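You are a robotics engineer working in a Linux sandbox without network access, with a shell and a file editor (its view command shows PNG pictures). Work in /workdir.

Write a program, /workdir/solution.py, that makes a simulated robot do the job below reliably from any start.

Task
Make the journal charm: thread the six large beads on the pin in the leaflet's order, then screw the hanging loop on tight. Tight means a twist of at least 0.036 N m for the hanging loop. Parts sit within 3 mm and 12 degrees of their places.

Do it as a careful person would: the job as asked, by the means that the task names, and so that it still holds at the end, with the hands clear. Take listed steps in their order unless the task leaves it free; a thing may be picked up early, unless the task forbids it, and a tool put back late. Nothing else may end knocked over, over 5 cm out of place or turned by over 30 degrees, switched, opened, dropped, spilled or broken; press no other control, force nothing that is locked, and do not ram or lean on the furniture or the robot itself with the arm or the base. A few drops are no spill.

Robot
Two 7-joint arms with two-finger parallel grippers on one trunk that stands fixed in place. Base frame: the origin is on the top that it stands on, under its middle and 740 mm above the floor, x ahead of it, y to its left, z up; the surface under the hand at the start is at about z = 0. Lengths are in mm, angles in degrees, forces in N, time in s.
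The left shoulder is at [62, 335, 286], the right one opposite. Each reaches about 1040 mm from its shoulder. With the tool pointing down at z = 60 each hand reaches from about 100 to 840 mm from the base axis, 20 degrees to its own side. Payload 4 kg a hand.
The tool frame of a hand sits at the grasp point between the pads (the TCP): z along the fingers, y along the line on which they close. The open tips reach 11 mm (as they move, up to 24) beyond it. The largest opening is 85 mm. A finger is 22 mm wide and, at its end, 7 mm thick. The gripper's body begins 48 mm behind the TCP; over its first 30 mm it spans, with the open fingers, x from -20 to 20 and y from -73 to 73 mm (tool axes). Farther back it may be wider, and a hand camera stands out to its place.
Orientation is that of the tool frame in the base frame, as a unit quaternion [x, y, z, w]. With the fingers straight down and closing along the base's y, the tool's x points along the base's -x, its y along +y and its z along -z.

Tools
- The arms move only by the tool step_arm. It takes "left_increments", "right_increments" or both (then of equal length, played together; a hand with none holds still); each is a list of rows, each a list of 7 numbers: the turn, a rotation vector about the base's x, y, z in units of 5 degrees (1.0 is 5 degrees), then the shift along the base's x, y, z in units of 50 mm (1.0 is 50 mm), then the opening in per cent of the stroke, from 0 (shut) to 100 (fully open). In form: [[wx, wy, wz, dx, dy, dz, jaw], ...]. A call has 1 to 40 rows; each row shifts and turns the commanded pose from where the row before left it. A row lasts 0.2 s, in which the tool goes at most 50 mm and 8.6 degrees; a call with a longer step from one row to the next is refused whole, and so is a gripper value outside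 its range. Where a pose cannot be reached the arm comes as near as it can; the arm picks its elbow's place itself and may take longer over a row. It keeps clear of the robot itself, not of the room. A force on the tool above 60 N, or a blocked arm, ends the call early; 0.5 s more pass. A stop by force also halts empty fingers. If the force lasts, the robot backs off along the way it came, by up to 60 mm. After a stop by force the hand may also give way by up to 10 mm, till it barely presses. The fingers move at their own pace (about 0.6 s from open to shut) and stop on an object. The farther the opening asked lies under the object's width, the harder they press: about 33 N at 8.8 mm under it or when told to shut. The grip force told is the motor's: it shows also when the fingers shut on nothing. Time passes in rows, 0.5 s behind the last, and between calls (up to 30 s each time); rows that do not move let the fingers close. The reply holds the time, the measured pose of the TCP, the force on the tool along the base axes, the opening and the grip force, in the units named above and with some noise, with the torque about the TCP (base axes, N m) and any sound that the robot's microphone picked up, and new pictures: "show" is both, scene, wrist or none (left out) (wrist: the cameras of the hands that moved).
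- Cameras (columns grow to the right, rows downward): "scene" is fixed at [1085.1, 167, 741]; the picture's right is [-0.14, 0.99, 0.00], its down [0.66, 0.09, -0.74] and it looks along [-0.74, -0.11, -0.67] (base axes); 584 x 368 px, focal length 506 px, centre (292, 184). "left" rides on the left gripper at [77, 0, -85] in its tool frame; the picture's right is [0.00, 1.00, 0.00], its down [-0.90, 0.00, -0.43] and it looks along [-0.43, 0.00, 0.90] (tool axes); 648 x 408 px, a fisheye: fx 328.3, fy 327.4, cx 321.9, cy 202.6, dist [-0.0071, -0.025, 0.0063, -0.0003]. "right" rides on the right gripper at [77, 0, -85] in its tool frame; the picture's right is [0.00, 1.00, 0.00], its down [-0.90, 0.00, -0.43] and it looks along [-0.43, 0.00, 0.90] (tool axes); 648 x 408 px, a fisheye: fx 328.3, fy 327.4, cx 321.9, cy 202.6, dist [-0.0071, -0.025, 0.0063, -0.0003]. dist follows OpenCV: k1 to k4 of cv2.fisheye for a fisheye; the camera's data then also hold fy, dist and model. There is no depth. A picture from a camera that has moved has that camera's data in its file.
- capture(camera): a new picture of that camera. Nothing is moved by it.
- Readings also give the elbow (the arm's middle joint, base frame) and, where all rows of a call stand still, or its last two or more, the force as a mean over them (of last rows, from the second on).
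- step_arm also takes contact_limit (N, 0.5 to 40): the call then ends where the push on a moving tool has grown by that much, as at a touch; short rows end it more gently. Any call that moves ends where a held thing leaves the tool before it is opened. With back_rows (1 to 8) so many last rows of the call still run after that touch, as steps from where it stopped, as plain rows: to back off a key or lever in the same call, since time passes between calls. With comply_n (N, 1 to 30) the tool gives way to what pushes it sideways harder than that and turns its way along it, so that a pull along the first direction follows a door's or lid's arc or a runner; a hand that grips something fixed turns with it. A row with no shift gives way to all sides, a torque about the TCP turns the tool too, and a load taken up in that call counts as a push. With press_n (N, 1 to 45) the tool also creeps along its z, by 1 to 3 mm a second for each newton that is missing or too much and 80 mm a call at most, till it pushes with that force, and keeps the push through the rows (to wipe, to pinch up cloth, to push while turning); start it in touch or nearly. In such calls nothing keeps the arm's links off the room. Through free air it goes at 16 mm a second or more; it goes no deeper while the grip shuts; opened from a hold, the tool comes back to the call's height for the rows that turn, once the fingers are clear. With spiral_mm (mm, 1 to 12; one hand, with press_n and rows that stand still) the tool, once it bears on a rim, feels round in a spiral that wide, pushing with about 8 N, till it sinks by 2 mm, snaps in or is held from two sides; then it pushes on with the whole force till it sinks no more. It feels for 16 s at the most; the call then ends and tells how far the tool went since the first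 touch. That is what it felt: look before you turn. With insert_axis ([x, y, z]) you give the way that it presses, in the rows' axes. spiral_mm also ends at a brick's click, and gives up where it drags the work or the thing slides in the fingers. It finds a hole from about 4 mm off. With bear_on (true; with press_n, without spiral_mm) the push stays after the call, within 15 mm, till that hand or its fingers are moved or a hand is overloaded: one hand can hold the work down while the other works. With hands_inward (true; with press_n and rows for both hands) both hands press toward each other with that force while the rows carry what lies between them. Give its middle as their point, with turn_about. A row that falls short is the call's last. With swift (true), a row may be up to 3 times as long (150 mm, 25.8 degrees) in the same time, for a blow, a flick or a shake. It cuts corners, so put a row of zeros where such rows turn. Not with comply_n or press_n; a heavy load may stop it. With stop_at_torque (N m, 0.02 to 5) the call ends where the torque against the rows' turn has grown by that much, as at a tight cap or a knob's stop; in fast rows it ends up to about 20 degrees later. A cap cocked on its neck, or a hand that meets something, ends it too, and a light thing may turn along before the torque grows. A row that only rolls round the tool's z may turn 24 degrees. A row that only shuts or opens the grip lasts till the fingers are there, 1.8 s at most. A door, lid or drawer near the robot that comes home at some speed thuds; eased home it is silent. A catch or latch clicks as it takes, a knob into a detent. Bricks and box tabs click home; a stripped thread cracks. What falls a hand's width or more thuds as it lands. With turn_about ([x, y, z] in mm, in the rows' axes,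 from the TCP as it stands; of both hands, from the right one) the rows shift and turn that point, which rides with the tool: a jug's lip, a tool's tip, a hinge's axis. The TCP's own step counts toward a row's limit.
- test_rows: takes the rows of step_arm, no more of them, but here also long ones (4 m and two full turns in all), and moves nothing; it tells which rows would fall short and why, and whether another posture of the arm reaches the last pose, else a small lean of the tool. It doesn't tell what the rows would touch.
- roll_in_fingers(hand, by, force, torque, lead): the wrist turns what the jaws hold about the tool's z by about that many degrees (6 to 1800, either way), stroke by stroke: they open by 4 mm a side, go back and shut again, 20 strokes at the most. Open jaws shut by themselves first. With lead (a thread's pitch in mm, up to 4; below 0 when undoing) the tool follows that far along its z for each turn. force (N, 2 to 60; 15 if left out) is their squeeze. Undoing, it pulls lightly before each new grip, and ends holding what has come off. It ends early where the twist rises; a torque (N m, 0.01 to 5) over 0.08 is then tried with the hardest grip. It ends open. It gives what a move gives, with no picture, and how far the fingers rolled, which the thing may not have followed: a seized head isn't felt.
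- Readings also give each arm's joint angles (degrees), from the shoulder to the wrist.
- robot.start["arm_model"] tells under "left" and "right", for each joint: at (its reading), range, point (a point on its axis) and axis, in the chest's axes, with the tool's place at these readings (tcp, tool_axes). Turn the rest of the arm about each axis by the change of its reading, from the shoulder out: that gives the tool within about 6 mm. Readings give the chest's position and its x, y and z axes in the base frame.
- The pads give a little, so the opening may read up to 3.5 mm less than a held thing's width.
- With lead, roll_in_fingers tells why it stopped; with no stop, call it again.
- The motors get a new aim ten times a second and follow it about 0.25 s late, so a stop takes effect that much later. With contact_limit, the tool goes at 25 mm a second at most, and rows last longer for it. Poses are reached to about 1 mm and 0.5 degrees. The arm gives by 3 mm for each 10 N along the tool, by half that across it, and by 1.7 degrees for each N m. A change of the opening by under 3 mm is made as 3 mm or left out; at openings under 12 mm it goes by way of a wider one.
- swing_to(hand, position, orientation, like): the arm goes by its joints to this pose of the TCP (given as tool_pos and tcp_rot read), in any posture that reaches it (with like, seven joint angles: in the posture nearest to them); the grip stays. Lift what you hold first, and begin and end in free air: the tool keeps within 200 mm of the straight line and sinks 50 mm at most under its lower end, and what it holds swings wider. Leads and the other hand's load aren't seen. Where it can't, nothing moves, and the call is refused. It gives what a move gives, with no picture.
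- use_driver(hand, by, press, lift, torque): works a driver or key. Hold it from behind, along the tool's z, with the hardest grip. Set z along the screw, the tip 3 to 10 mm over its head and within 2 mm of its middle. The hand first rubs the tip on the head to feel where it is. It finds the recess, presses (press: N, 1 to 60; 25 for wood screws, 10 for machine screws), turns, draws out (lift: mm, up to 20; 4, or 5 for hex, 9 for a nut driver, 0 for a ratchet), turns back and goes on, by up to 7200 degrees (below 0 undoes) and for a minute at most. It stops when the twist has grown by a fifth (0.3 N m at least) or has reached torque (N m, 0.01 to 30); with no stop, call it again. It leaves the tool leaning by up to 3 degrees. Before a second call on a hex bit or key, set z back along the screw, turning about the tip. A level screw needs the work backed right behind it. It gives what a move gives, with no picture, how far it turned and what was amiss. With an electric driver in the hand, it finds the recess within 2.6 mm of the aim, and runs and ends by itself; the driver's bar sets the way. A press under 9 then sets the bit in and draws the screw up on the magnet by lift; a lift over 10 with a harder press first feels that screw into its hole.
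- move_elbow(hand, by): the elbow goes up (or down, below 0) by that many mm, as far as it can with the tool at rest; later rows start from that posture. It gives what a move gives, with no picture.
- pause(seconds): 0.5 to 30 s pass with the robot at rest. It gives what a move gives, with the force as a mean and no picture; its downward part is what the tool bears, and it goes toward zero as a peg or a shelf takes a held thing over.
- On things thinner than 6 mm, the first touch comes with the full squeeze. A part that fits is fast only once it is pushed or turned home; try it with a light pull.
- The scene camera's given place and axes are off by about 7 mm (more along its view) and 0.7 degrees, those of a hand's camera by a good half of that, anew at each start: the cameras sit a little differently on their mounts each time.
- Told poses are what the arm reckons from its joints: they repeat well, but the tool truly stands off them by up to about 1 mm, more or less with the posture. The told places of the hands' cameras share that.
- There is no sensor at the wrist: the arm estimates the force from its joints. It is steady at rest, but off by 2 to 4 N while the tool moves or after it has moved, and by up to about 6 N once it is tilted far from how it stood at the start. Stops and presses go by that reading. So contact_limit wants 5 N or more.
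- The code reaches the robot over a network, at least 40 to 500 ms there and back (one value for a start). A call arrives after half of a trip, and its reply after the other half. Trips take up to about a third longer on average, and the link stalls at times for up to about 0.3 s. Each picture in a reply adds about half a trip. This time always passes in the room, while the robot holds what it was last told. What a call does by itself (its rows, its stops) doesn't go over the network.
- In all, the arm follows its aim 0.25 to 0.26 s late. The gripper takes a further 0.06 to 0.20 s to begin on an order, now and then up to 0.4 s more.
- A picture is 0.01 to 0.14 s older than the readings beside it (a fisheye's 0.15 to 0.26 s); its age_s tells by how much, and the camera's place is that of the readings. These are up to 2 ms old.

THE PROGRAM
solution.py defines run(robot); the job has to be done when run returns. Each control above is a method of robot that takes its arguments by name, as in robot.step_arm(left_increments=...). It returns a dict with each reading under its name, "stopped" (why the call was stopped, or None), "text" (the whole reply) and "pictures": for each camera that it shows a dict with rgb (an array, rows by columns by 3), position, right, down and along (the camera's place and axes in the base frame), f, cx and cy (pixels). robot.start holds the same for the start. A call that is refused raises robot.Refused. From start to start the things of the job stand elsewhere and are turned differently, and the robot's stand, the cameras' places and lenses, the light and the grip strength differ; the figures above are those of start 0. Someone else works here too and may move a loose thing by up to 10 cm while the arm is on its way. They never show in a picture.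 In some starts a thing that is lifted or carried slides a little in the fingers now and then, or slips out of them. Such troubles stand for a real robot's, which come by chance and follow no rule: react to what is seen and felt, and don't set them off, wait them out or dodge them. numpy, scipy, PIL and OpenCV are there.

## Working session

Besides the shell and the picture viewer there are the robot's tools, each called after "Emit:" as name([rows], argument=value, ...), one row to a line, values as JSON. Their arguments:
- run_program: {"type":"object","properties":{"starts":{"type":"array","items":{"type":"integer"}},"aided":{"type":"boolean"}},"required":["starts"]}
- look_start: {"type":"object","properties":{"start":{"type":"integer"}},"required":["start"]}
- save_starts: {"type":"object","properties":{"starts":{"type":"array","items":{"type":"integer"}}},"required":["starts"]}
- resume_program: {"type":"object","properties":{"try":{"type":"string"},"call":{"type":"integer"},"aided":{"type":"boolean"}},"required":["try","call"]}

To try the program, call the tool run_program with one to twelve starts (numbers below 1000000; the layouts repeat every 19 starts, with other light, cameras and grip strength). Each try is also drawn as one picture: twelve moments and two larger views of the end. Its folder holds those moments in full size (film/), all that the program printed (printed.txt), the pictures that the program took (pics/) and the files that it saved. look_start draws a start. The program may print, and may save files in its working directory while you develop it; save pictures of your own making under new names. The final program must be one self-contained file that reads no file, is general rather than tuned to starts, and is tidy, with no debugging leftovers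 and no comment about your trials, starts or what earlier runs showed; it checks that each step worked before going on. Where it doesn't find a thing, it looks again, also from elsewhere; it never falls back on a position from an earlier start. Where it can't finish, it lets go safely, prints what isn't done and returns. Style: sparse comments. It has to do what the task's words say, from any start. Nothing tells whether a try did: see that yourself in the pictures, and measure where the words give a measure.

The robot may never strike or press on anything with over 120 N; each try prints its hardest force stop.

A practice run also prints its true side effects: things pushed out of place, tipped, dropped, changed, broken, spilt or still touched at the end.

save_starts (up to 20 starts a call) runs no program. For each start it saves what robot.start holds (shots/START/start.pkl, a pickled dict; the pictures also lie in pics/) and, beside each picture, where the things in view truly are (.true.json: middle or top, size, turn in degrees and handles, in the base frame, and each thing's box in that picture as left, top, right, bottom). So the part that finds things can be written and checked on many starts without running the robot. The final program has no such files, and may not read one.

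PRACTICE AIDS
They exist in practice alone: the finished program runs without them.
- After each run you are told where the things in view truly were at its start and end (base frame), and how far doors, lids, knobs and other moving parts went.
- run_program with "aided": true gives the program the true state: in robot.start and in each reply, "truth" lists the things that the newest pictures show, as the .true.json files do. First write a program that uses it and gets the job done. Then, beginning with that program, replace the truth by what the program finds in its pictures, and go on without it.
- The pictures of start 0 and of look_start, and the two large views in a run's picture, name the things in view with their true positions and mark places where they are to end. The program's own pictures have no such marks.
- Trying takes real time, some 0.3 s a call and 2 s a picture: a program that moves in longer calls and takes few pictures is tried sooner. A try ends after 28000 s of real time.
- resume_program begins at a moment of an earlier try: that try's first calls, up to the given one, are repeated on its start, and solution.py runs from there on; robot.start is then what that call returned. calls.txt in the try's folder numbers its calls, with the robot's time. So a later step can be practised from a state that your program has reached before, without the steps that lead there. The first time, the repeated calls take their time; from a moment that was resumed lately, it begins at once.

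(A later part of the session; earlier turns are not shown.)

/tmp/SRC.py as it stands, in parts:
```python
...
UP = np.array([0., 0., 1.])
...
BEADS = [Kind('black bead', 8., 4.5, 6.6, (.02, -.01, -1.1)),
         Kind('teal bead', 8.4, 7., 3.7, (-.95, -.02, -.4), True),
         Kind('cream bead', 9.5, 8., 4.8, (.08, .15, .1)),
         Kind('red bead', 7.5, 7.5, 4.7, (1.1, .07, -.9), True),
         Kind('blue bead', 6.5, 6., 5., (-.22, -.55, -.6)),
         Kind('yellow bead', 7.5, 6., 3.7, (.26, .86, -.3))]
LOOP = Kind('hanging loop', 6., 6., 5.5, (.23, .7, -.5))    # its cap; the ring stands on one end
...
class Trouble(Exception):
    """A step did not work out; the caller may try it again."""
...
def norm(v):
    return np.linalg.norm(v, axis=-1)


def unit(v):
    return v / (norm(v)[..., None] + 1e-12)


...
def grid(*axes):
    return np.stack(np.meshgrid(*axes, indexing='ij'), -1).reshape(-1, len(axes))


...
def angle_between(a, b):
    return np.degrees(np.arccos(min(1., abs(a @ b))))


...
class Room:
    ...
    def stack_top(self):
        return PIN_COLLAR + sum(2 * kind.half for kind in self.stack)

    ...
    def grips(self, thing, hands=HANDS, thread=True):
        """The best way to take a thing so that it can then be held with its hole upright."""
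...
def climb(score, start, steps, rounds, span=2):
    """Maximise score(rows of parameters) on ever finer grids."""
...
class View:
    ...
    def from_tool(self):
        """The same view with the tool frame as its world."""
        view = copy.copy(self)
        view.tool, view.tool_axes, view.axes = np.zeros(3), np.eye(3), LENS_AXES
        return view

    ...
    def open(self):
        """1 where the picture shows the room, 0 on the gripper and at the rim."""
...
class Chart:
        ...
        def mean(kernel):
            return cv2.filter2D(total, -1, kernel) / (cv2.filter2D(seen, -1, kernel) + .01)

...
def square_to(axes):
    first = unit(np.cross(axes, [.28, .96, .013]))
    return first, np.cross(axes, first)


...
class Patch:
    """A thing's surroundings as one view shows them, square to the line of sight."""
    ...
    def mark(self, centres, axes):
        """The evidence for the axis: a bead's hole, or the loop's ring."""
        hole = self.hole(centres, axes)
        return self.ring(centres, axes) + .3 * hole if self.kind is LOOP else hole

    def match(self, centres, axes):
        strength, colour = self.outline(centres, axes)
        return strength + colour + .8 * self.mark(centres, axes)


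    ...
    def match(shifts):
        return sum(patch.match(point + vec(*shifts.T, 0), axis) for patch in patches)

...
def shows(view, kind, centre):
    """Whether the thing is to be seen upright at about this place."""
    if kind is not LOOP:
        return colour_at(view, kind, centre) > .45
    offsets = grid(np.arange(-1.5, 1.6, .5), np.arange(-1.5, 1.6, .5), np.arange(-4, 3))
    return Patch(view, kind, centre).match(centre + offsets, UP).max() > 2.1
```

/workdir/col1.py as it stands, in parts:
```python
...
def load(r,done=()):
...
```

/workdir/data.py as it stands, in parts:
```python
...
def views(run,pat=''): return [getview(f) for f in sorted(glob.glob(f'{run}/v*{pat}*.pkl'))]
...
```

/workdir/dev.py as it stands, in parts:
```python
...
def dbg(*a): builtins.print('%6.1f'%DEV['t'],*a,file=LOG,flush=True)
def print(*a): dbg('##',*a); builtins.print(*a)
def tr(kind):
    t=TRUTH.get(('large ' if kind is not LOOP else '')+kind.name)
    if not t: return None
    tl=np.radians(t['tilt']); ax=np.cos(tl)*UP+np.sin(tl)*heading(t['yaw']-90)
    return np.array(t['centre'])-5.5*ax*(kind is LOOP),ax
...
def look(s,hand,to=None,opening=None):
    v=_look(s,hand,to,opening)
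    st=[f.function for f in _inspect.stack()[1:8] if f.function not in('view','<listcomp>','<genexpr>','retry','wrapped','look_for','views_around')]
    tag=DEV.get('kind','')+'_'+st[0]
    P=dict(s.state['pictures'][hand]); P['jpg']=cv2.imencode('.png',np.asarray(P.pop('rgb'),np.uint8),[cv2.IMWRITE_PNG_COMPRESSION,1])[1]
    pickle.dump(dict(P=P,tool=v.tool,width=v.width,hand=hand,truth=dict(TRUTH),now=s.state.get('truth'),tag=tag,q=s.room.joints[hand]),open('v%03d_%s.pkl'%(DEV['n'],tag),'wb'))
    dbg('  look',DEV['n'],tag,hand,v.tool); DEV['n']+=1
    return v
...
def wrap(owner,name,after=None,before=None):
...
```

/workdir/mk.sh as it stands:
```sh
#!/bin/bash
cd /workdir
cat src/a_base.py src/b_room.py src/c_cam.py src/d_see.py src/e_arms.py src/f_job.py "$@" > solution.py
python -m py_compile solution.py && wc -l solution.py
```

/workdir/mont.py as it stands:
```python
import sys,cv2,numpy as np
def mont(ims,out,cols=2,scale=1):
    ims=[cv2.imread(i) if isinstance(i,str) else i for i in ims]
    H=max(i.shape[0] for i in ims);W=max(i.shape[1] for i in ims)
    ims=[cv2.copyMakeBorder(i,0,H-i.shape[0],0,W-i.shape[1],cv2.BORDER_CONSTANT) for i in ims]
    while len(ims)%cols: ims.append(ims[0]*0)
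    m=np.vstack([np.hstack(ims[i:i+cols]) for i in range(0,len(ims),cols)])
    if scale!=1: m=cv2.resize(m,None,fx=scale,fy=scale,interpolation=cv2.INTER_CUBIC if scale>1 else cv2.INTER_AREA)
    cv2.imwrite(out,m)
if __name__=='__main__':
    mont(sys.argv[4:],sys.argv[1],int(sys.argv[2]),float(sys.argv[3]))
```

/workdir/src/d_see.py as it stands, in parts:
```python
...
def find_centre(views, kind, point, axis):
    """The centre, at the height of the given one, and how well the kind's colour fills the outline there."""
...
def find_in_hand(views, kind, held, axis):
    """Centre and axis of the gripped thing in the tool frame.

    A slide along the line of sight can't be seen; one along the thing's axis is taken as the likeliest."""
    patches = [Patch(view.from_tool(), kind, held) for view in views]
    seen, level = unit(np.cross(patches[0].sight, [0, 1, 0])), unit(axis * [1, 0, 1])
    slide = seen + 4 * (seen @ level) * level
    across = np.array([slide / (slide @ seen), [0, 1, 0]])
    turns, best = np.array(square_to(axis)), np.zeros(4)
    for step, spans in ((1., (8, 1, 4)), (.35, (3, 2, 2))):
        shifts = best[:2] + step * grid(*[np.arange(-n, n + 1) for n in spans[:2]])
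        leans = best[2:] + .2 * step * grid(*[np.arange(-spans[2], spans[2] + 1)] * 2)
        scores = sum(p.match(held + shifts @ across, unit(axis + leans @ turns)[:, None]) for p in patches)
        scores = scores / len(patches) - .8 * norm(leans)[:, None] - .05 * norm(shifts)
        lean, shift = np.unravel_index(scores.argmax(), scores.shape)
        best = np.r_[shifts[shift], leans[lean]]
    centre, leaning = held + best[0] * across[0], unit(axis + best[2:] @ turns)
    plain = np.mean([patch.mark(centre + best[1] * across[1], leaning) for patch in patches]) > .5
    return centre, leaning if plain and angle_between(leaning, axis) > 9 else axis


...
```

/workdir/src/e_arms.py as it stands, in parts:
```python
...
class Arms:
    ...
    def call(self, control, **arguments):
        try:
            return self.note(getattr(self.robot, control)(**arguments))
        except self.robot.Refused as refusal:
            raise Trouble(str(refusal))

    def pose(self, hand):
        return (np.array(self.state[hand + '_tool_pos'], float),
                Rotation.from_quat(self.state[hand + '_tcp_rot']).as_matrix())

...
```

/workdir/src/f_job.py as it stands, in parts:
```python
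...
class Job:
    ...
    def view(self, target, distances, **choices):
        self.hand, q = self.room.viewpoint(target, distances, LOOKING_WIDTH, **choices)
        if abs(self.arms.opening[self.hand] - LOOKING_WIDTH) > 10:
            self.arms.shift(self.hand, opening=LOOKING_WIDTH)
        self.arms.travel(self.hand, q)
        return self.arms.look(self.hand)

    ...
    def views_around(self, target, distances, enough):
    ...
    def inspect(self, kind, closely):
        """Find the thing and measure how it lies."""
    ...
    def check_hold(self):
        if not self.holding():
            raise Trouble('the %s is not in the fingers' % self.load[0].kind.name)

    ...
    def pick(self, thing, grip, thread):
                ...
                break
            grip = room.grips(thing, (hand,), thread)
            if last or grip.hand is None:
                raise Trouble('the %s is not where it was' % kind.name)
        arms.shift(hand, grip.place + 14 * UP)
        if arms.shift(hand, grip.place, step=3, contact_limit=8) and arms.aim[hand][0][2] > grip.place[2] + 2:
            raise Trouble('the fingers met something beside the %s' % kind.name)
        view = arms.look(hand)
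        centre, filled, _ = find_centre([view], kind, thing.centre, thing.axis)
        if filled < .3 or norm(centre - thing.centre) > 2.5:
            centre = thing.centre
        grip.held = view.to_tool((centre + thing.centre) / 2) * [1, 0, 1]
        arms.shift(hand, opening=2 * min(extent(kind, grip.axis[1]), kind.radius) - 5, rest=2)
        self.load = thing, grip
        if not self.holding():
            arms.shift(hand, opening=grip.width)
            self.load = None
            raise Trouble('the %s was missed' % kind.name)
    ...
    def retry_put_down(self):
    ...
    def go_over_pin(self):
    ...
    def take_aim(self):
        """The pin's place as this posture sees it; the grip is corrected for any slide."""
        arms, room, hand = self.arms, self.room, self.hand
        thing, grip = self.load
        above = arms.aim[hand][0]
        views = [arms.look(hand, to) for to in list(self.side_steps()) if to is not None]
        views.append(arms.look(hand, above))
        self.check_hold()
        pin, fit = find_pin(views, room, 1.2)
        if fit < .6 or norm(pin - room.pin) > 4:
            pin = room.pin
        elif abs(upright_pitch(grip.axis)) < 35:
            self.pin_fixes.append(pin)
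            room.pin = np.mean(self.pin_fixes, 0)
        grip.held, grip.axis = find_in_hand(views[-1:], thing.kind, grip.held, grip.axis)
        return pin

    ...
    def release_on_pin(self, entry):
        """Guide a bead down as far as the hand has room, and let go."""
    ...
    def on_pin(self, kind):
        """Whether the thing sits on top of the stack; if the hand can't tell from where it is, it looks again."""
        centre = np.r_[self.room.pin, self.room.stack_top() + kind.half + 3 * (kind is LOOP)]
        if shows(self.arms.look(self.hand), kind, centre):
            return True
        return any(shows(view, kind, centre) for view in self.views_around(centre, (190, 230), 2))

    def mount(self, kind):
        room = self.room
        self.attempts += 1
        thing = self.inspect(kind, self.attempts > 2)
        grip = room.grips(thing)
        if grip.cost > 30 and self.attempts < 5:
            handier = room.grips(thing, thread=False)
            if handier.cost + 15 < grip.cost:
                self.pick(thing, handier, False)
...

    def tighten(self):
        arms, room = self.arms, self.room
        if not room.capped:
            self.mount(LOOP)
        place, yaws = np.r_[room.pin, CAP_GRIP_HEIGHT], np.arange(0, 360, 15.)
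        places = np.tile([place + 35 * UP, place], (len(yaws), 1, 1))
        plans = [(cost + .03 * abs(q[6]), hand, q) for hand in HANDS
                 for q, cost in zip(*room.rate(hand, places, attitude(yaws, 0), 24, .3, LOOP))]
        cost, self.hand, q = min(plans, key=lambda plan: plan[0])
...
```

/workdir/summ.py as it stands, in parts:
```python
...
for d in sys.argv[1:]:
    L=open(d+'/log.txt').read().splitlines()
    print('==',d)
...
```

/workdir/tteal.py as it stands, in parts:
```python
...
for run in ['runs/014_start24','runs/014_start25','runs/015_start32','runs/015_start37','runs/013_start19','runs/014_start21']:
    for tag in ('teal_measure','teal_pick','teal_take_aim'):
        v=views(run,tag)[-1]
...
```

```bash
cd /workdir && cat > thand.py <<'EOF'
from data import *
import re
def in_hand(views, kind, held, axis):
    patches = [Patch(view.from_tool(), kind, held) for view in views]
    seen, level = unit(np.cross(patches[0].sight, [0, 1, 0])), unit(axis * [1, 0, 1])
    slide = seen + 4 * (seen @ level) * level
    across = np.array([slide / (slide @ seen), [0, 1, 0]])
    turns, best = np.array(square_to(axis)), np.zeros(4)
    for step, spans in ((1., (8, 1, 4)), (.35, (3, 2, 2))):
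        shifts = best[:2] + step * grid(*[np.arange(-n, n + 1) for n in spans[:2]])
        leans = best[2:] + .2 * step * grid(*[np.arange(-spans[2], spans[2] + 1)] * 2)
        scores = sum(p.match(held + shifts @ across, unit(axis + leans @ turns)[:, None]) for p in patches)
        scores = scores / len(patches) - .8 * norm(leans)[:, None] - .05 * norm(shifts)
        lean, shift = np.unravel_index(scores.argmax(), scores.shape)
        best = np.r_[shifts[shift], leans[lean]]
    centre = held + best[0] * across[0]
    res=[]
    for y in (0,best[1]):
        c=centre+y*across[1]
        l,m=climb(lambda ls:np.mean([p.mark(c,unit(axis+ls@turns)) for p in patches],0)-.05*norm(ls),best[2:],(.06,.06),2,6)
        res.append((np.degrees(unit(axis+l@turns)-axis),m))
    return res
for run in sorted(glob.glob('runs/01[345]*')):
    L=open(run+'/log.txt').read()
    out=[]
    for k in BEADS:
        n=k.name.split()[0]
        seg=L[L.index('mount '+k.name):L.index(k.name+' is on')]
        held=np.array(re.findall(r'picked w .* \[(.*)\]',seg)[-1].split(),float)
        ax=np.array(re.findall(r'grip cost \S+ \S+ \[.*?\] \[(.*?)\]',seg)[-1].split(),float); ax=unit(ax)
        V=views(run,n+'_take_aim')[-3:]
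        t=V[-1].truth['large '+k.name]['tilt']
        o='%s T%2d'%(n[:3],min(t,180-t))
        for d,p in in_hand(V,k,held,ax): o+=' (%3.0f %3.0f %.1f)'%(d[0],d[1],p)
        out.append(o)
    print(run[-2:],'|'.join(out))
EOF
time python thand.py
```

```text
19 bla T 0 ( -8   2 0.8) ( -8   2 0.8)|tea T 1 ( -2   0 0.8) ( -2   0 0.8)|cre T 1 (  0   0 0.8) (  0   0 0.8)|red T 0 (  0   0 0.8) (  0   0 0.8)|blu T 0 (  3  -3 0.8) (  3  -3 0.8)|yel T 0 (  0   0 0.8) (  0   0 0.8)
20 bla T 1 ( -3  -4 0.8) ( -3  -4 0.8)|tea T 0 ( -2  -1 0.8) ( -2  -1 0.8)|cre T 1 ( -0  -2 0.8) ( -0  -2 0.8)|red T 0 (  4  -3 0.8) (  4  -3 0.8)|blu T 0 ( -3  -4 0.8) ( -3  -4 0.8)|yel T 0 (  0   0 0.8) (  0   0 0.8)
21 bla T 0 ( -3  -3 0.7) ( -3  -3 0.7)|tea T 0 ( -4   3 0.7) ( -4   3 0.7)|cre T 1 ( -1   4 0.6) ( -1   4 0.6)|red T 0 ( -2   0 0.7) ( -2   0 0.7)|blu T 0 (  2  -0 0.6) (  2  -0 0.6)|yel T 0 (  0   0 0.8) (  0   0 0.8)
22 bla T 2 ( -0  -3 0.4) ( -0  -3 0.4)|tea T 1 ( -2   0 0.7) ( -2   0 0.7)|cre T 0 ( -3 -10 0.4) ( -2  -7 0.4)|red T 0 ( -0   0 0.5) ( -0   0 0.5)|blu T 0 ( -2   6 0.7) ( -1   2 0.7)|yel T 0 (  1   5 0.5) (  1   5 0.5)
23 bla T 0 (  0   0 0.8) (  0   0 0.8)|tea T 2 (  0   2 0.8) (  0   2 0.8)|cre T 1 (  3   3 0.8) (  3   3 0.8)|red T 0 (  2   1 0.7) (  2   1 0.7)|blu T 0 ( -1   4 0.7) ( -1   4 0.7)|yel T 0 (  0   0 0.8) (  0   0 0.8)
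24 bla T 1 ( -9   6 0.6) ( -9   6 0.6)|tea T19 ( -1 -13 0.6) ( -1 -13 0.6)|cre T 0 (  1  -2 0.6) (  1  -2 0.6)|red T 0 ( -1   4 0.5) ( -1   4 0.5)|blu T 0 (  2   7 0.6) (  2   7 0.6)|yel T 0 ( -7  -1 0.8) ( -7  -1 0.8)
25 bla T 0 ( -3   3 0.8) ( -3   3 0.8)|tea T14 ( -5 -10 0.8) ( -5 -10 0.8)|cre T 1 ( -3   1 0.7) ( -3   1 0.7)|red T 0 ( -2  -1 0.8) ( -2  -1 0.8)|blu T 0 (  2   1 0.8) (  2   1 0.8)|yel T 0 (  0   0 0.8) (  0   0 0.8)
26 bla T 0 ( -3   3 0.6) ( -3   3 0.6)|tea T 0 ( -1   2 0.8) ( -1   2 0.8)|cre T 1 (  0   0 0.7) (  0   0 0.7)|red T 0 ( -1   4 0.7) ( -1   4 0.7)|blu T 0 ( -2  -7 0.5) ( -2  -7 0.5)|yel T 0 ( -5 -11 0.4) ( -4  -8 0.4)
27 bla T 0 ( -2   6 0.6) ( -2   6 0.6)|tea T 0 ( -1   4 0.7) ( -1   4 0.7)|cre T 2 ( -5  -4 0.4) ( -5  -4 0.4)|red T 0 (  1  -4 0.6) (  2  -0 0.6)|blu T 0 ( -1   0 0.8) ( -1   0 0.8)|yel T 0 (  0   0 0.8) (  0   0 0.8)
28 bla T 0 ( -3   3 0.8) ( -3   3 0.8)|tea T 0 (  0   0 0.8) (  0   0 0.8)|cre T 0 ( -2   0 0.8) ( -2   0 0.8)|red T 0 (  1  -2 0.8) (  1  -2 0.8)|blu T 0 ( -1   9 0.3) ( -1   9 0.3)|yel T 0 (  4   2 0.4) (  4   2 0.4)
29 bla T 1 ( -8   2 0.7) ( -8   2 0.7)|tea T 1 ( -2   0 0.8) ( -3  -3 0.8)|cre T 0 ( -1   4 0.6) ( -1   4 0.6)|red T 0 ( -2   0 0.7) ( -3   3 0.7)|blu T 0 (  3   3 0.8) (  3   3 0.8)|yel T 0 (  0   0 0.6) (  0   0 0.6)
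30 bla T 0 ( -1   7 0.8) ( -1   7 0.8)|tea T 1 ( -2   0 0.8) ( -2   0 0.8)|cre T 0 (  0   0 0.6) (  0   0 0.6)|red T 0 (  0   0 0.8) (  0   0 0.8)|blu T 0 ( -1   4 0.8) ( -1   4 0.8)|yel T 0 (  0   0 0.8) (  0   0 0.8)
31 bla T 1 ( -5  -6 0.8) ( -5  -6 0.8)|tea T 0 ( -0  -2 0.7) ( -0  -2 0.7)|cre T 0 (  1  -2 0.5) (  1  -2 0.5)|red T 0 (  2  -4 0.7) (  3  -3 0.7)|blu T 0 (  2  -6 0.7) (  2  -6 0.7)|yel T 0 ( -5  -4 0.8) ( -5  -4 0.8)
32 bla T 0 ( -4   5 0.8) ( -4   5 0.8)|tea T16 ( -1  -9 0.4) ( -2  -5 0.5)|cre T 2 ( -3  -3 0.4) ( -3  -3 0.4)|red T 0 (  0   0 0.7) (  0   0 0.7)|blu T 0 ( -2   0 0.7) ( -2   0 0.7)|yel T 0 ( -3  -3 0.7) ( -3  -3 0.7)
33 bla T 0 ( -1   2 0.8) ( -1   2 0.8)|tea T 1 (  0   2 0.7) ( -0  -2 0.7)|cre T 1 (  2   1 0.5) (  2   1 0.5)|red T 0 (  2  -0 0.7) (  2  -0 0.7)|blu T 0 ( -1 -17 0.2) ( -1 -17 0.2)|yel T 0 ( -4  -2 0.8) ( -4  -2 0.8)
34 bla T 0 ( -1   2 0.7) ( -1   2 0.7)|tea T 0 (  2   1 0.8) (  2   1 0.8)|cre T 0 ( -0  -2 0.8) ( -0  -2 0.8)|red T 0 ( -3   3 0.8) ( -2   4 0.8)|blu T 0 ( -3  -3 0.8) ( -3  -3 0.8)|yel T 0 ( -4  -2 0.7) ( -4  -2 0.7)
35 bla T 0 (  1  -2 0.6) (  1  -2 0.6)|tea T 6 (  7   5 0.5) (  6   7 0.5)|cre T 0 (  0   0 0.8) (  0   0 0.8)|red T 0 (  0   0 0.8) (  0   0 0.8)|blu T 0 (  0   0 0.8) ( -1   4 0.8)|yel T 0 ( -2   0 0.7) ( -2   0 0.7)
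36 bla T 0 ( -4  -8 0.7) ( -4  -8 0.7)|tea T 2 (  1   3 0.6) (  1   3 0.6)|cre T 1 ( -0   6 0.5) ( -0   6 0.5)|red T 0 (  3  -3 0.6) (  3  -3 0.6)|blu T 0 (  0  -5 0.6) (  0  -5 0.6)|yel T 0 (  3   3 0.3) (  3   3 0.3)
37 bla T 0 (  1  -4 0.8) (  1  -4 0.8)|tea T15 ( -4   8 0.5) ( -3   4 0.5)|cre T 0 (  3   4 0.6) (  3   4 0.6)|red T 0 ( -6   4 0.8) ( -7   6 0.8)|blu T 0 ( -3   3 0.6) ( -3   3 0.6)|yel T 0 (  2   5 0.3) (  2   5 0.3)
real	0m24.075s
user	0m23.541s
sys	0m1.679s
```

```bash
cd /workdir && python - <<'EOF'
import re,glob,numpy as np
np.set_printoptions(precision=1,suppress=True)
for d in sorted(glob.glob('runs/01[345]*')):
    L=open(d+'/log.txt').read().splitlines(); o=[]
    for l in L:
        m=re.search(r'picked w .* \[(.*)\]',l)
        if m: h=np.array(m.group(1).split(),float)
        m=re.search(r'aim .*ERR \[(.*?)\] held \[(.*?)\] axis \[(.*?)\] TRUE \[(.*?)\] \[(.*?)\]',l)
        if m:
            e,_,a,th,ta=[np.array(g.split(),float) for g in m.groups()]
            o.append('%4.1f %4.1f'%tuple((th-h)[[0,2]]))
    print(d[-2:],' | '.join(o))
EOF
sed -n 1,12p runs/014_start27/calls.txt | cut -c1-250; grep -c . runs/014_start27/calls.txt
```

```text
19  0.4 -0.1 |  0.1 -0.8 | -0.8 -0.2 |  0.9  0.2 | -0.2 -0.1 | -0.5 -0.5 |  0.8 -1.0
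20  0.4 -0.7 |  0.2  0.0 | -0.3  0.2 |  0.3 -0.4 |  0.3 -0.5 | -0.5 -0.4 | -0.5 -0.4
21  0.1  0.2 |  0.4  0.7 |  0.3 -0.3 |  1.1 -0.6 |  0.6  0.2 | -0.3  0.3 |  0.5 -1.2
22 -0.4 -0.9 | -0.8 -0.2 | -0.7 -0.3 |  0.5  0.0 |  0.5 -1.2 |  0.6  0.2 |  0.2  0.4
23  0.3 -0.1 |  0.0 -0.4 | -0.6 -0.3 | -1.1  0.0 | -1.1 -0.1 |  0.0  0.3 |  0.3  1.2
24  0.0 -0.7 | -0.2 -0.8 | -0.8  0.1 | -0.3  0.0 | -0.0 -0.1 | -0.5 -0.9 |  0.3 -1.1
25  0.9 -1.4 |  0.8 -0.8 | -0.2  0.0 | -0.2 -0.4 |  0.0 -0.1 |  0.6 -1.1 |  0.3 -0.6
26 -0.9  0.3 | -0.8 -0.3 | -1.0  0.0 | -0.8 -0.1 | -0.9 -0.5 | -0.5 -0.1 | -0.7 -0.1
27  0.2 -0.6 | -0.8 -0.1 | -0.6  0.0 | -0.1 -0.4 |  2.0 -0.6 |  0.6 -0.8 | -0.3 -0.3
28  1.6 -0.3 |  0.4 -0.1 |  0.7  0.0 |  0.8 -0.5 | -1.0 -0.1 | -1.7  0.1 |  0.7  0.2
29  0.5 -0.6 | -0.3  0.0 |  0.1 -0.2 |  0.4  0.1 |  0.3  0.1 |  0.6 -1.6 | -0.8 -1.3
30  0.5 -0.4 | -0.6 -0.8 | -0.5 -0.2 |  0.0 -0.2 |  0.6  0.2 |  0.1  0.2 |  0.4  0.1
31 -0.1 -0.1 | -0.8  0.0 | -1.0 -0.7 | -0.9 -0.6 |  0.0 -0.3 | -0.1 -0.2 | -0.2  0.2
32  0.3 -1.0 |  0.3 -1.0 | -0.1  0.0 | -0.4 -0.2 | -0.0 -0.7 | -0.4 -0.1 |  0.2  0.3
33  0.5 -0.6 | -0.3 -0.2 |  0.3 -0.1 |  0.7 -0.7 |  0.5  0.2 |  0.1 -0.3 |  0.6 -0.8
34  1.0 -0.4 |  0.8 -0.6 |  0.3 -0.4 | -0.3 -0.6 |  0.6 -0.5 |  0.1 -0.3 | -0.6 -1.1
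35 -0.5 -0.7 |  0.1 -0.4 |  0.3 -0.3 |  0.6  0.5 |  1.3 -0.3 |  0.4  0.1 | -1.0 -1.2
36  0.5 -0.2 | -0.4  0.2 |  0.5 -0.1 |  0.5  0.0 |  0.4 -0.7 | -0.3 -0.1 | -0.4 -0.1
37  0.1 -0.4 | -0.4 -1.2 | -0.7 -0.3 |  0.2 -0.3 | -0.4 -0.4 |  0.1 -0.3 |  0.6 -0.7
1 1.8 s step_arm
2 3.2 s step_arm
3 6.1 s swing_to
4 8.9 s swing_to
5 12.4 s swing_to
6 16.3 s swing_to
7 17.5 s step_arm
8 30.1 s swing_to
9 31.2 s step_arm
10 34.0 s swing_to
11 35.2 s step_arm
12 43.2 s swing_to
242
```

```bash
cd /workdir && ls shots/0 shots/0/pics; python -c "
import json;d=json.load(open('shots/0/pics/000_scene.true.json'));
for t in (d if isinstance(d,list) else d.get('things',d)): print(t)" | cut -c1-420; tail -22 runs/013_start19/calls.txt; cat ex5.py | head -40
```

```text
shots/0:
pics
start.pkl

shots/0/pics:
000_left.json
000_left.png
000_left.true.json
000_right.json
000_right.png
000_right.true.json
000_scene.json
000_scene.png
000_scene.true.json
{'name': 'large black bead', 'centre': [470.0, 165.0, 5.0], 'size': [16.0, 16.0, 9.0], 'yaw': 42.0, 'tilt': 0, 'foot_top_z': [0.0, 9.0], 'box': [325, 258, 334, 267]}
{'name': 'large teal bead', 'centre': [593.0, 248.0, 7.0], 'size': [17.0, 17.0, 14.0], 'yaw': -166.0, 'tilt': 0, 'foot_top_z': [0.0, 14.0], 'box': [369, 320, 379, 330]}
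{'name': 'large cream bead', 'centre': [428.0, -99.0, 8.0], 'size': [19.0, 19.0, 16.0], 'yaw': 104.0, 'tilt': 0, 'foot_top_z': [0.0, 16.0], 'box': [192, 225, 202, 234]}
{'name': 'large red bead', 'centre': [559.0, -5.0, 8.0], 'size': [15.0, 15.0, 15.0], 'yaw': -151.0, 'tilt': 0, 'foot_top_z': [0.0, 15.0], 'box': [224, 285, 233, 295]}
{'name': 'large blue bead', 'centre': [383.0, 174.0, 12.0], 'size': [13.0, 13.0, 12.0], 'yaw': 34.0, 'tilt': 0, 'foot_top_z': [6.0, 18.0], 'box': [334, 223, 341, 231]}
{'name': 'large yellow bead', 'centre': [473.0, -46.0, 6.0], 'size': [15.0, 15.0, 12.0], 'yaw': -123.0, 'tilt': 0, 'foot_top_z': [0.0, 12.0], 'box': [214, 247, 222, 255]}
{'name': 'hanging loop', 'centre': [539.0, -65.0, 6.0], 'size': [12.0, 12.0, 23.0], 'yaw': 53.0, 'tilt': 90, 'foot_top_z': [-1.0, 13.0], 'box': [193, 271, 206, 282]}
{'name': 'leaflet', 'centre': [458.0, -335.0, 133.0], 'size': [420.0, 193.0, 265.0], 'yaw': -180.0, 'tilt': 0, 'foot_top_z': [0.0, 265.0], 'box': [0, 56, 159, 329]}
{'name': 'charm pin', 'centre': [500.0, 45.0, 67.0], 'size': [18.0, 10.0, 116.0], 'yaw': 180.0, 'tilt': 0, 'foot_top_z': [9.0, 125.0], 'box': [260, 222, 265, 266]}
{'name': 'small teal bead', 'centre': [396.0, 99.0, 11.0], 'size': [10.0, 10.0, 10.0], 'yaw': -146.0, 'tilt': 0, 'foot_top_z': [6.0, 16.0]}
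{'name': 'cork coaster', 'centre': [353.0, 101.0, 3.0], 'size': [173.0, 173.0, 6.0], 'yaw': -146.0, 'tilt': 0, 'foot_top_z': [0.0, 6.0], 'box': [260, 186, 345, 248]}
{'name': 'small red bead', 'centre': [625.0, 75.0, 11.0], 'size': [10.0, 10.0, 10.0], 'yaw': 180.0, 'tilt': 0, 'foot_top_z': [6.0, 16.0], 'box': [264, 323, 271, 331]}
{'name': 'cork coaster', 'centre': [665.0, 45.0, 3.0], 'size': [173.0, 173.0, 6.0], 'yaw': -180.0, 'tilt': 0, 'foot_top_z': [0.0, 6.0], 'box': [190, 303, 299, 368]}
194 398.9 s swing_to
195 402.2 s swing_to
196 405.2 s swing_to
197 408.2 s swing_to
198 409.5 s step_arm
199 412.5 s step_arm
200 446.1 s roll_in_fingers
201 446.9 s step_arm
202 480.1 s roll_in_fingers
203 481.0 s step_arm
204 523.4 s roll_in_fingers
205 524.2 s step_arm
206 557.9 s roll_in_fingers
207 558.8 s step_arm
208 608.2 s roll_in_fingers
209 609.1 s step_arm
210 620.2 s roll_in_fingers
211 621.2 s step_arm
212 622.3 s step_arm
213 623.3 s step_arm
214 627.8 s swing_to
215 632.1 s swing_to
def run(robot):
    b=Bot(robot)
    rng=np.random.default_rng(1)
    for h,o,sg in(('right','left',1),('left','right',-1)):
        b.move(o,b.p(o)*[1,1,0]+[0,0,400]); b.swing(o,[310,330*sg,400],down(90*sg))
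        b.move(h,b.p(h)*[1,1,0]+[0,0,400]); b.swing(h,[480,45,350],down(-30*sg))
        jaws=[100,100,70,40,25,18,100,14,100,25,55,100,30,100,20,100]
        for i,(yaw,pitch) in enumerate([(-30,0),(-30,25),(-30,-25),(-75,0),(-75,30),(-75,-30),(-120,0),(-120,30),(-120,-25),(-165,0),(-165,-25),(-210,0),(-210,-25),(-250,0),(-180,0),(-90,0)]):
            R=down(yaw*sg,pitch)
            b.move(h,[500,45,200]); b.move(h,np.array([500,45,132])-R[:,2]*40+rng.uniform(-10,10,3)*[1,1,0],R,jaw=jaws[i],still=2); b.pic(h,h); print(b.q(h))
        b.move(h,[500,45,300])
```

```bash
cd /workdir && cat > solution.py <<'EOF'
def run(robot):
    for tq,f in ((.015,15),(.02,15),(.03,15),(.036,15),(.045,15),(.06,15),(.06,15),(.08,15),(.1,25),(.13,30),(.17,40),(.25,40),(.4,60)):
        r=robot.roll_in_fingers(hand='right',by=450 if tq<.07 else 90,force=f,torque=tq,lead=.45)
        c=robot.capture(camera='scene')
        t=[(x['centre'],x['yaw']) for x in c.get('truth') or [] if x['name'] in('hanging loop','charm pin')]
        print(tq,r['fingers rolled'],r['stopped'],t,[l for l in r['text'].splitlines() if not l.startswith(('left','right','chest','time'))])
EOF
```

```text
(no output)
```

Emit:
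resume_program(try="013_start19", call=207, aided=true)

```text
start 19: the program ran to its end; ended at 785 s after 26 calls; force stops 0; side effects: none; picture: runs/016_start19/film.png
truly, at the start (base frame, mm): large black bead middle [470.0, 165.0, 5.0], turned 42.0 degrees; large teal bead middle [593.0, 248.0, 7.0], turned -166.0 degrees; large cream bead middle [428.0, -99.0, 8.0], turned 104.0 degrees; large red bead middle [559.0, -6.0, 8.0], turned -151.0 degrees; large blue bead middle [383.0, 174.0, 12.0], turned 34.0 degrees; large yellow bead middle [473.0, -46.0, 6.0], turned -123.0 degrees; hanging loop middle [539.0, -65.0, 6.0], turned 53.0 degrees; charm pin middle [500.0, 45.0, 67.0], turned 180.0 degrees; cork coaster middle [353.0, 101.0, 3.0], turned -146.0 degrees; leaflet middle [458.0, -335.0, 133.0], turned -180.0 degrees; small red bead middle [625.0, 75.0, 11.0], turned 180.0 degrees; cork coaster middle [665.0, 45.0, 3.0], turned 180.0 degrees
truly, at the end (base frame, mm): large black bead middle [500.0, 45.0, 46.0], turned 25.0 degrees; large teal bead middle [500.0, 45.0, 57.0], turned 161.0 degrees; large cream bead middle [500.0, 45.0, 72.0], turned 115.0 degrees; large red bead middle [500.0, 45.0, 87.0], turned -154.0 degrees; large blue bead middle [500.0, 45.0, 101.0], turned 31.0 degrees; large yellow bead middle [500.0, 45.0, 113.0], turned -113.0 degrees; hanging loop middle [500.0, 45.0, 130.0], turned -84.0 degrees; charm pin middle [500.0, 45.0, 67.0], turned 180.0 degrees; small teal bead middle [396.0, 99.0, 11.0], turned -146.0 degrees; small red bead middle [625.0, 75.0, 11.0], turned 180.0 degrees; cork coaster middle [353.0, 101.0, 3.0], turned -146.0 degrees; cork coaster middle [665.0,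 45.0, 3.0], turned 180.0 degrees; leaflet middle [458.0, -335.0, 133.0], turned -180.0 degrees
0.015 289.0 the twist at the wrist rose to the torque asked for [([500.0, 45.0, 130.0], 81.0), ([500.0, 45.0, 67.0], 180.0)] ['fingers rolled: 289.0', 'strokes: 4', 'stopped: the twist at the wrist rose to the torque asked for']
0.02 2.0 the twist at the wrist rose to the torque asked for [([500.0, 45.0, 130.0], 75.0), ([500.0, 45.0, 67.0], 180.0)] ['fingers rolled: 2.0', 'strokes: 2', 'stopped: the twist at the wrist rose to the torque asked for']
0.03 18.0 the twist at the wrist rose to the torque asked for [([500.0, 45.0, 130.0], 53.0), ([500.0, 45.0, 67.0], 180.0)] ['fingers rolled: 18.0', 'strokes: 2', 'stopped: the twist at the wrist rose to the torque asked for']
0.036 2.0 the twist at the wrist rose to the torque asked for [([500.0, 45.0, 130.0], 39.0), ([500.0, 45.0, 67.0], 180.0)] ['fingers rolled: 2.0', 'strokes: 2', 'stopped: the twist at the wrist rose to the torque asked for']
0.045 2.0 the twist at the wrist rose to the torque asked for [([500.0, 45.0, 130.0], 22.0), ([500.0, 45.0, 67.0], 180.0)] ['fingers rolled: 2.0', 'strokes: 2', 'stopped: the twist at the wrist rose to the torque asked for']
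0.06 17.0 the twist at the wrist rose to the torque asked for [([500.0, 45.0, 130.0], 0.0), ([500.0, 45.0, 67.0], 180.0)] ['fingers rolled: 17.0', 'strokes: 2', 'stopped: the twist at the wrist rose to the torque asked for']
0.06 2.0 the twist at the wrist rose to the torque asked for [([500.0, 45.0, 130.0], -7.0), ([500.0, 45.0, 67.0], 180.0)] ['fingers rolled: 2.0', 'strokes: 2', 'stopped: the twist at the wrist rose to the torque asked for']
0.08 18.0 the twist at the wrist rose to the torque asked for [([500.0, 45.0, 130.0], -27.0), ([500.0, 45.0, 67.0], 180.0)] ['fingers rolled: 18.0', 'strokes: 2', 'stopped: the twist at the wrist rose to the torque asked for']
0.1 64.0 the twist at the wrist rose to the torque asked for [([500.0, 45.0, 130.0], -53.0), ([500.0, 45.0, 67.0], 180.0)] ['fingers rolled: 64.0', 'strokes: 2', 'stopped: the twist at the wrist rose to the torque asked for']
0.13 90.0 None [([500.0, 45.0, 130.0], -73.0), ([500.0, 45.0, 67.0], 180.0)] ['fingers rolled: 90.0', 'strokes: 2']
0.17 90.0 None [([500.0, 45.0, 130.0], -78.0), ([500.0, 45.0, 67.0], 180.0)] ['fingers rolled: 90.0', 'strokes: 2']
0.25 90.0 None [([500.0, 45.0, 130.0], -80.0), ([500.0, 45.0, 67.0], 180.0)] ['fingers rolled: 90.0', 'strokes: 2']
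0.4 90.0 None [([500.0, 45.0, 130.0], -84.0), ([500.0, 45.0, 67.0], 180.0)] ['fingers rolled: 90.0', 'strokes: 2']
```

```bash
cd /workdir && ./mk.sh dev.py && grep -h -A1 "_pick " runs/01[345]*/log.txt | grep centre | awk '{print $(NF-1), $NF}' | sort -n | head -12; echo above; grep -h -A1 "_measure_from_above " runs/01[345]*/log.txt | grep centre | awk '{print $(NF-1), $NF}' | sort -n | head -12; echo inspect; grep -h -B1 " inspect \[" runs/01[345]*/log.txt | grep centre | awk '{print $(NF-1), $NF}' | sort -n | head -8; echo pin; grep -h "find_pin" runs/01[345]*/log.txt | awk '{print $NF}' | sort -n | head -12; echo views; for d in runs/01[345]*; do echo -n "$(grep -c '_inspect ' $d/log.txt)/$(grep -c 'on_pin [lr]' $d/log.txt)/$(grep -c '_find ' $d/log.txt) "; done
```

```text
1548 solution.py
0.00 0.19
0.18 2.45
0.24 2.58
0.26 2.85
0.28 3.08
0.29 2.83
0.33 2.24
0.33 2.60
0.33 2.66
0.34 2.60
0.35 2.78
0.37 2.56
above
-0.00 0.51
0.00 -0.21
0.00 0.12
0.00 0.13
0.38 3.03
0.38 3.29
0.40 2.42
0.42 2.61
0.43 2.69
0.44 2.71
0.46 2.76
0.47 2.13
inspect
0.46 3.17
0.49 2.84
0.50 2.47
0.50 2.61
0.50 2.68
0.50 2.95
0.51 2.52
0.52 2.13
pin
0.78
0.82
0.95
0.95
0.98
1.02
1.04
1.06
1.10
1.11
1.11
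1.12
views
4/8/7 4/8/7 0/8/7 4/10/7 0/8/9 0/8/7 0/8/7 0/8/9 0/8/10 0/8/7 0/8/9 0/8/7 0/8/8 0/8/7 0/8/10 0/8/7 8/8/8 0/8/7 0/8/9 
```

```bash
cd /workdir && cp -r src src_v1 && python - <<'EOF'
p='src/d_see.py'; s=open(p).read()
s=s.replace("- .8 * norm(leans)[:, None] - .05","- norm(leans * [.8, .3])[:, None] - .05")
s=s.replace("for patch in patches]) > .5\n    return centre, leaning if plain and angle_between(leaning, axis) > 9 else axis","for patch in patches]) > .45\n    return centre, leaning if plain and angle_between(leaning, axis) > 5 else axis")
open(p,'w').write(s)

p='src/f_job.py'; s=open(p).read()
s=s.replace("find_in_hand(views[-1:], thing","find_in_hand(views, thing")
s=s.replace("""        centre, filled, _ = find_centre([view], kind, thing.centre, thing.axis)
        if filled < .3 or""","""        centre, filled, fit = find_centre([view], kind, thing.centre, thing.axis)
        if filled < .1 and fit < 1:
            raise Trouble('the %s has moved' % kind.name)
        if filled < .3 or""")
old=s[s.index("    def mount(self, kind):"):s.index("    def tighten(self):")]
new='''    def fetch(self, kind):
        """Take the thing; if it lies awkwardly, move it to a clear spot first."""
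        room = self.room
        thing = self.inspect(kind, self.attempts > 2)
        grip = room.grips(thing)
        if grip.cost > 30 and (self.attempts < 5 or grip.hand is None):
            handier = room.grips(thing, thread=False)
            if handier.cost + 15 < grip.cost:
                self.pick(thing, handier, False)
                self.retry_put_down()
                thing = self.inspect(kind, False)
                grip = room.grips(thing)
        if grip.hand is None:
            raise Trouble('no way to take the %s' % kind.name)
        self.pick(thing, grip, True)

    def thread(self):
        thing, grip = self.load
        for _ in range(3):
            self.go_over_pin()
            pin = self.take_aim()
            if abs(grip.axis[1]) > .35:
                raise Trouble('the %s sits askew in the fingers' % thing.kind.name)
            if angle_between(self.arms.aim[self.hand][1] @ grip.axis, UP) < 22:
                entry = self.insert(pin)
                if entry is not None:
                    return self.release_on_pin(entry)
        raise Trouble('the hole of the %s was not found' % thing.kind.name)

    def mount(self, kind):
        room = self.room
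        self.attempts += 1
        fell_on = self.attempts > 1 and kind not in room.things and self.on_pin(kind)
        if not fell_on:
            self.fetch(kind)
            self.thread()
            if not self.on_pin(kind):
                raise Trouble('the %s is not on the pin' % kind.name)
        if kind is LOOP:
            room.capped = True
        else:
            room.stack.append(kind)
        print('%s is on the pin' % kind.name)

'''
s=s.replace(old,new)
open(p,'w').write(s)
EOF
grep -n "capped" src/*.py
cat > drop.py <<'EOF'


DROPS={}
def slip(j):
    a,h=j.arms,j.hand; o=a.opening[h]
    a.shift(h,opening=o+9,rest=2); a.shift(h,opening=o,rest=6)
    c=a.call('capture',camera='scene')
    dbg('!!!! SLIP',j.load[0].kind.name,'from',a.pose(h)[0],'now',tr(j.load[0].kind))
_rng=[None]
def want(j,phase):
    if _rng[0] is None: _rng[0]=np.random.default_rng(int(abs(j.arms.robot.start['right_tool_pos'][0]*10+j.room.pin[0]*100)))
    k=j.load[0].kind
    if k not in DROPS: DROPS[k]=_rng[0].choice(PHASES)
    if DROPS[k]==phase:
        DROPS[k]=None; return True
PHASES=['lift','lift','side','above','none','none','in']
wrap(Job,'pick',lambda r,j,*a:want(j,'lift') and slip(j))
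_side=Job.side_steps
def _ta(j):
    if want(j,'side'):
        above=j.arms.aim[j.hand][0]
        to=[t for t in _side(j) if t is not None]
        if to: j.arms.shift(j.hand,to[0]); slip(j); j.arms.shift(j.hand,above)
    if want(j,'above'): slip(j)
wrap(Job,'take_aim',before=_ta)
def _in(r,j,pin):
    if r is not None and want(j,'in'): slip(j); j.check_hold()
_ins=Job.insert
def insert(j,pin):
    r=_ins(j,pin); _in(r,j,pin); return r
Job.insert=insert
EOF
./mk.sh dev.py drop.py
```

```text
src/b_room.py:60:        self.capped = False
src/b_room.py:87:            if self.capped and skip is not LOOP:
src/f_job.py:26:        return [kind for kind in BEADS if kind not in self.room.stack] + [LOOP] * (not self.room.capped)
src/f_job.py:389:            room.capped = True
src/f_job.py:396:        if not room.capped:
src/f_job.py:422:        room.capped = self.on_pin(LOOP)
src/f_job.py:423:        self.tight &= room.capped
1590 solution.py
```

```bash
cd /workdir && python - <<'EOF'
p='src/f_job.py'; s=open(p).read()
old=s[s.index("        fell_on = self"):s.index("        print('%s is on the pin' % kind.name)")]
new='''        if not (self.attempts > 1 and kind not in room.things and self.on_pin(kind)):
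            self.fetch(kind)
            self.thread()
            if not self.on_pin(kind):
                raise Trouble('the %s is not on the pin' % kind.name)
        if kind is not LOOP:
            room.stack.append(kind)
'''
s=s.replace(old,new)
old=s[s.index("        centre = np.r_[self.room.pin, self.room.stack_top() + kind.half"):s.index("    def fetch")]
new='''        room = self.room
        centre = np.r_[room.pin, room.stack_top() + kind.half + 3 * (kind is LOOP)]
        room.capped = kind is LOOP
        seen = shows(self.arms.look(self.hand), kind, centre) \\
            or any(shows(view, kind, centre) for view in self.views_around(centre, (190, 230), 2))
        room.capped &= seen
        return seen

'''
s=s.replace(old,new)
s=s.replace("""        room.capped = self.on_pin(LOOP)
        self.tight &= room.capped
""","""        self.tight &= self.on_pin(LOOP)
""")
open(p,'w').write(s)
EOF
./mk.sh dev.py drop.py
```

```text
1589 solution.py
```

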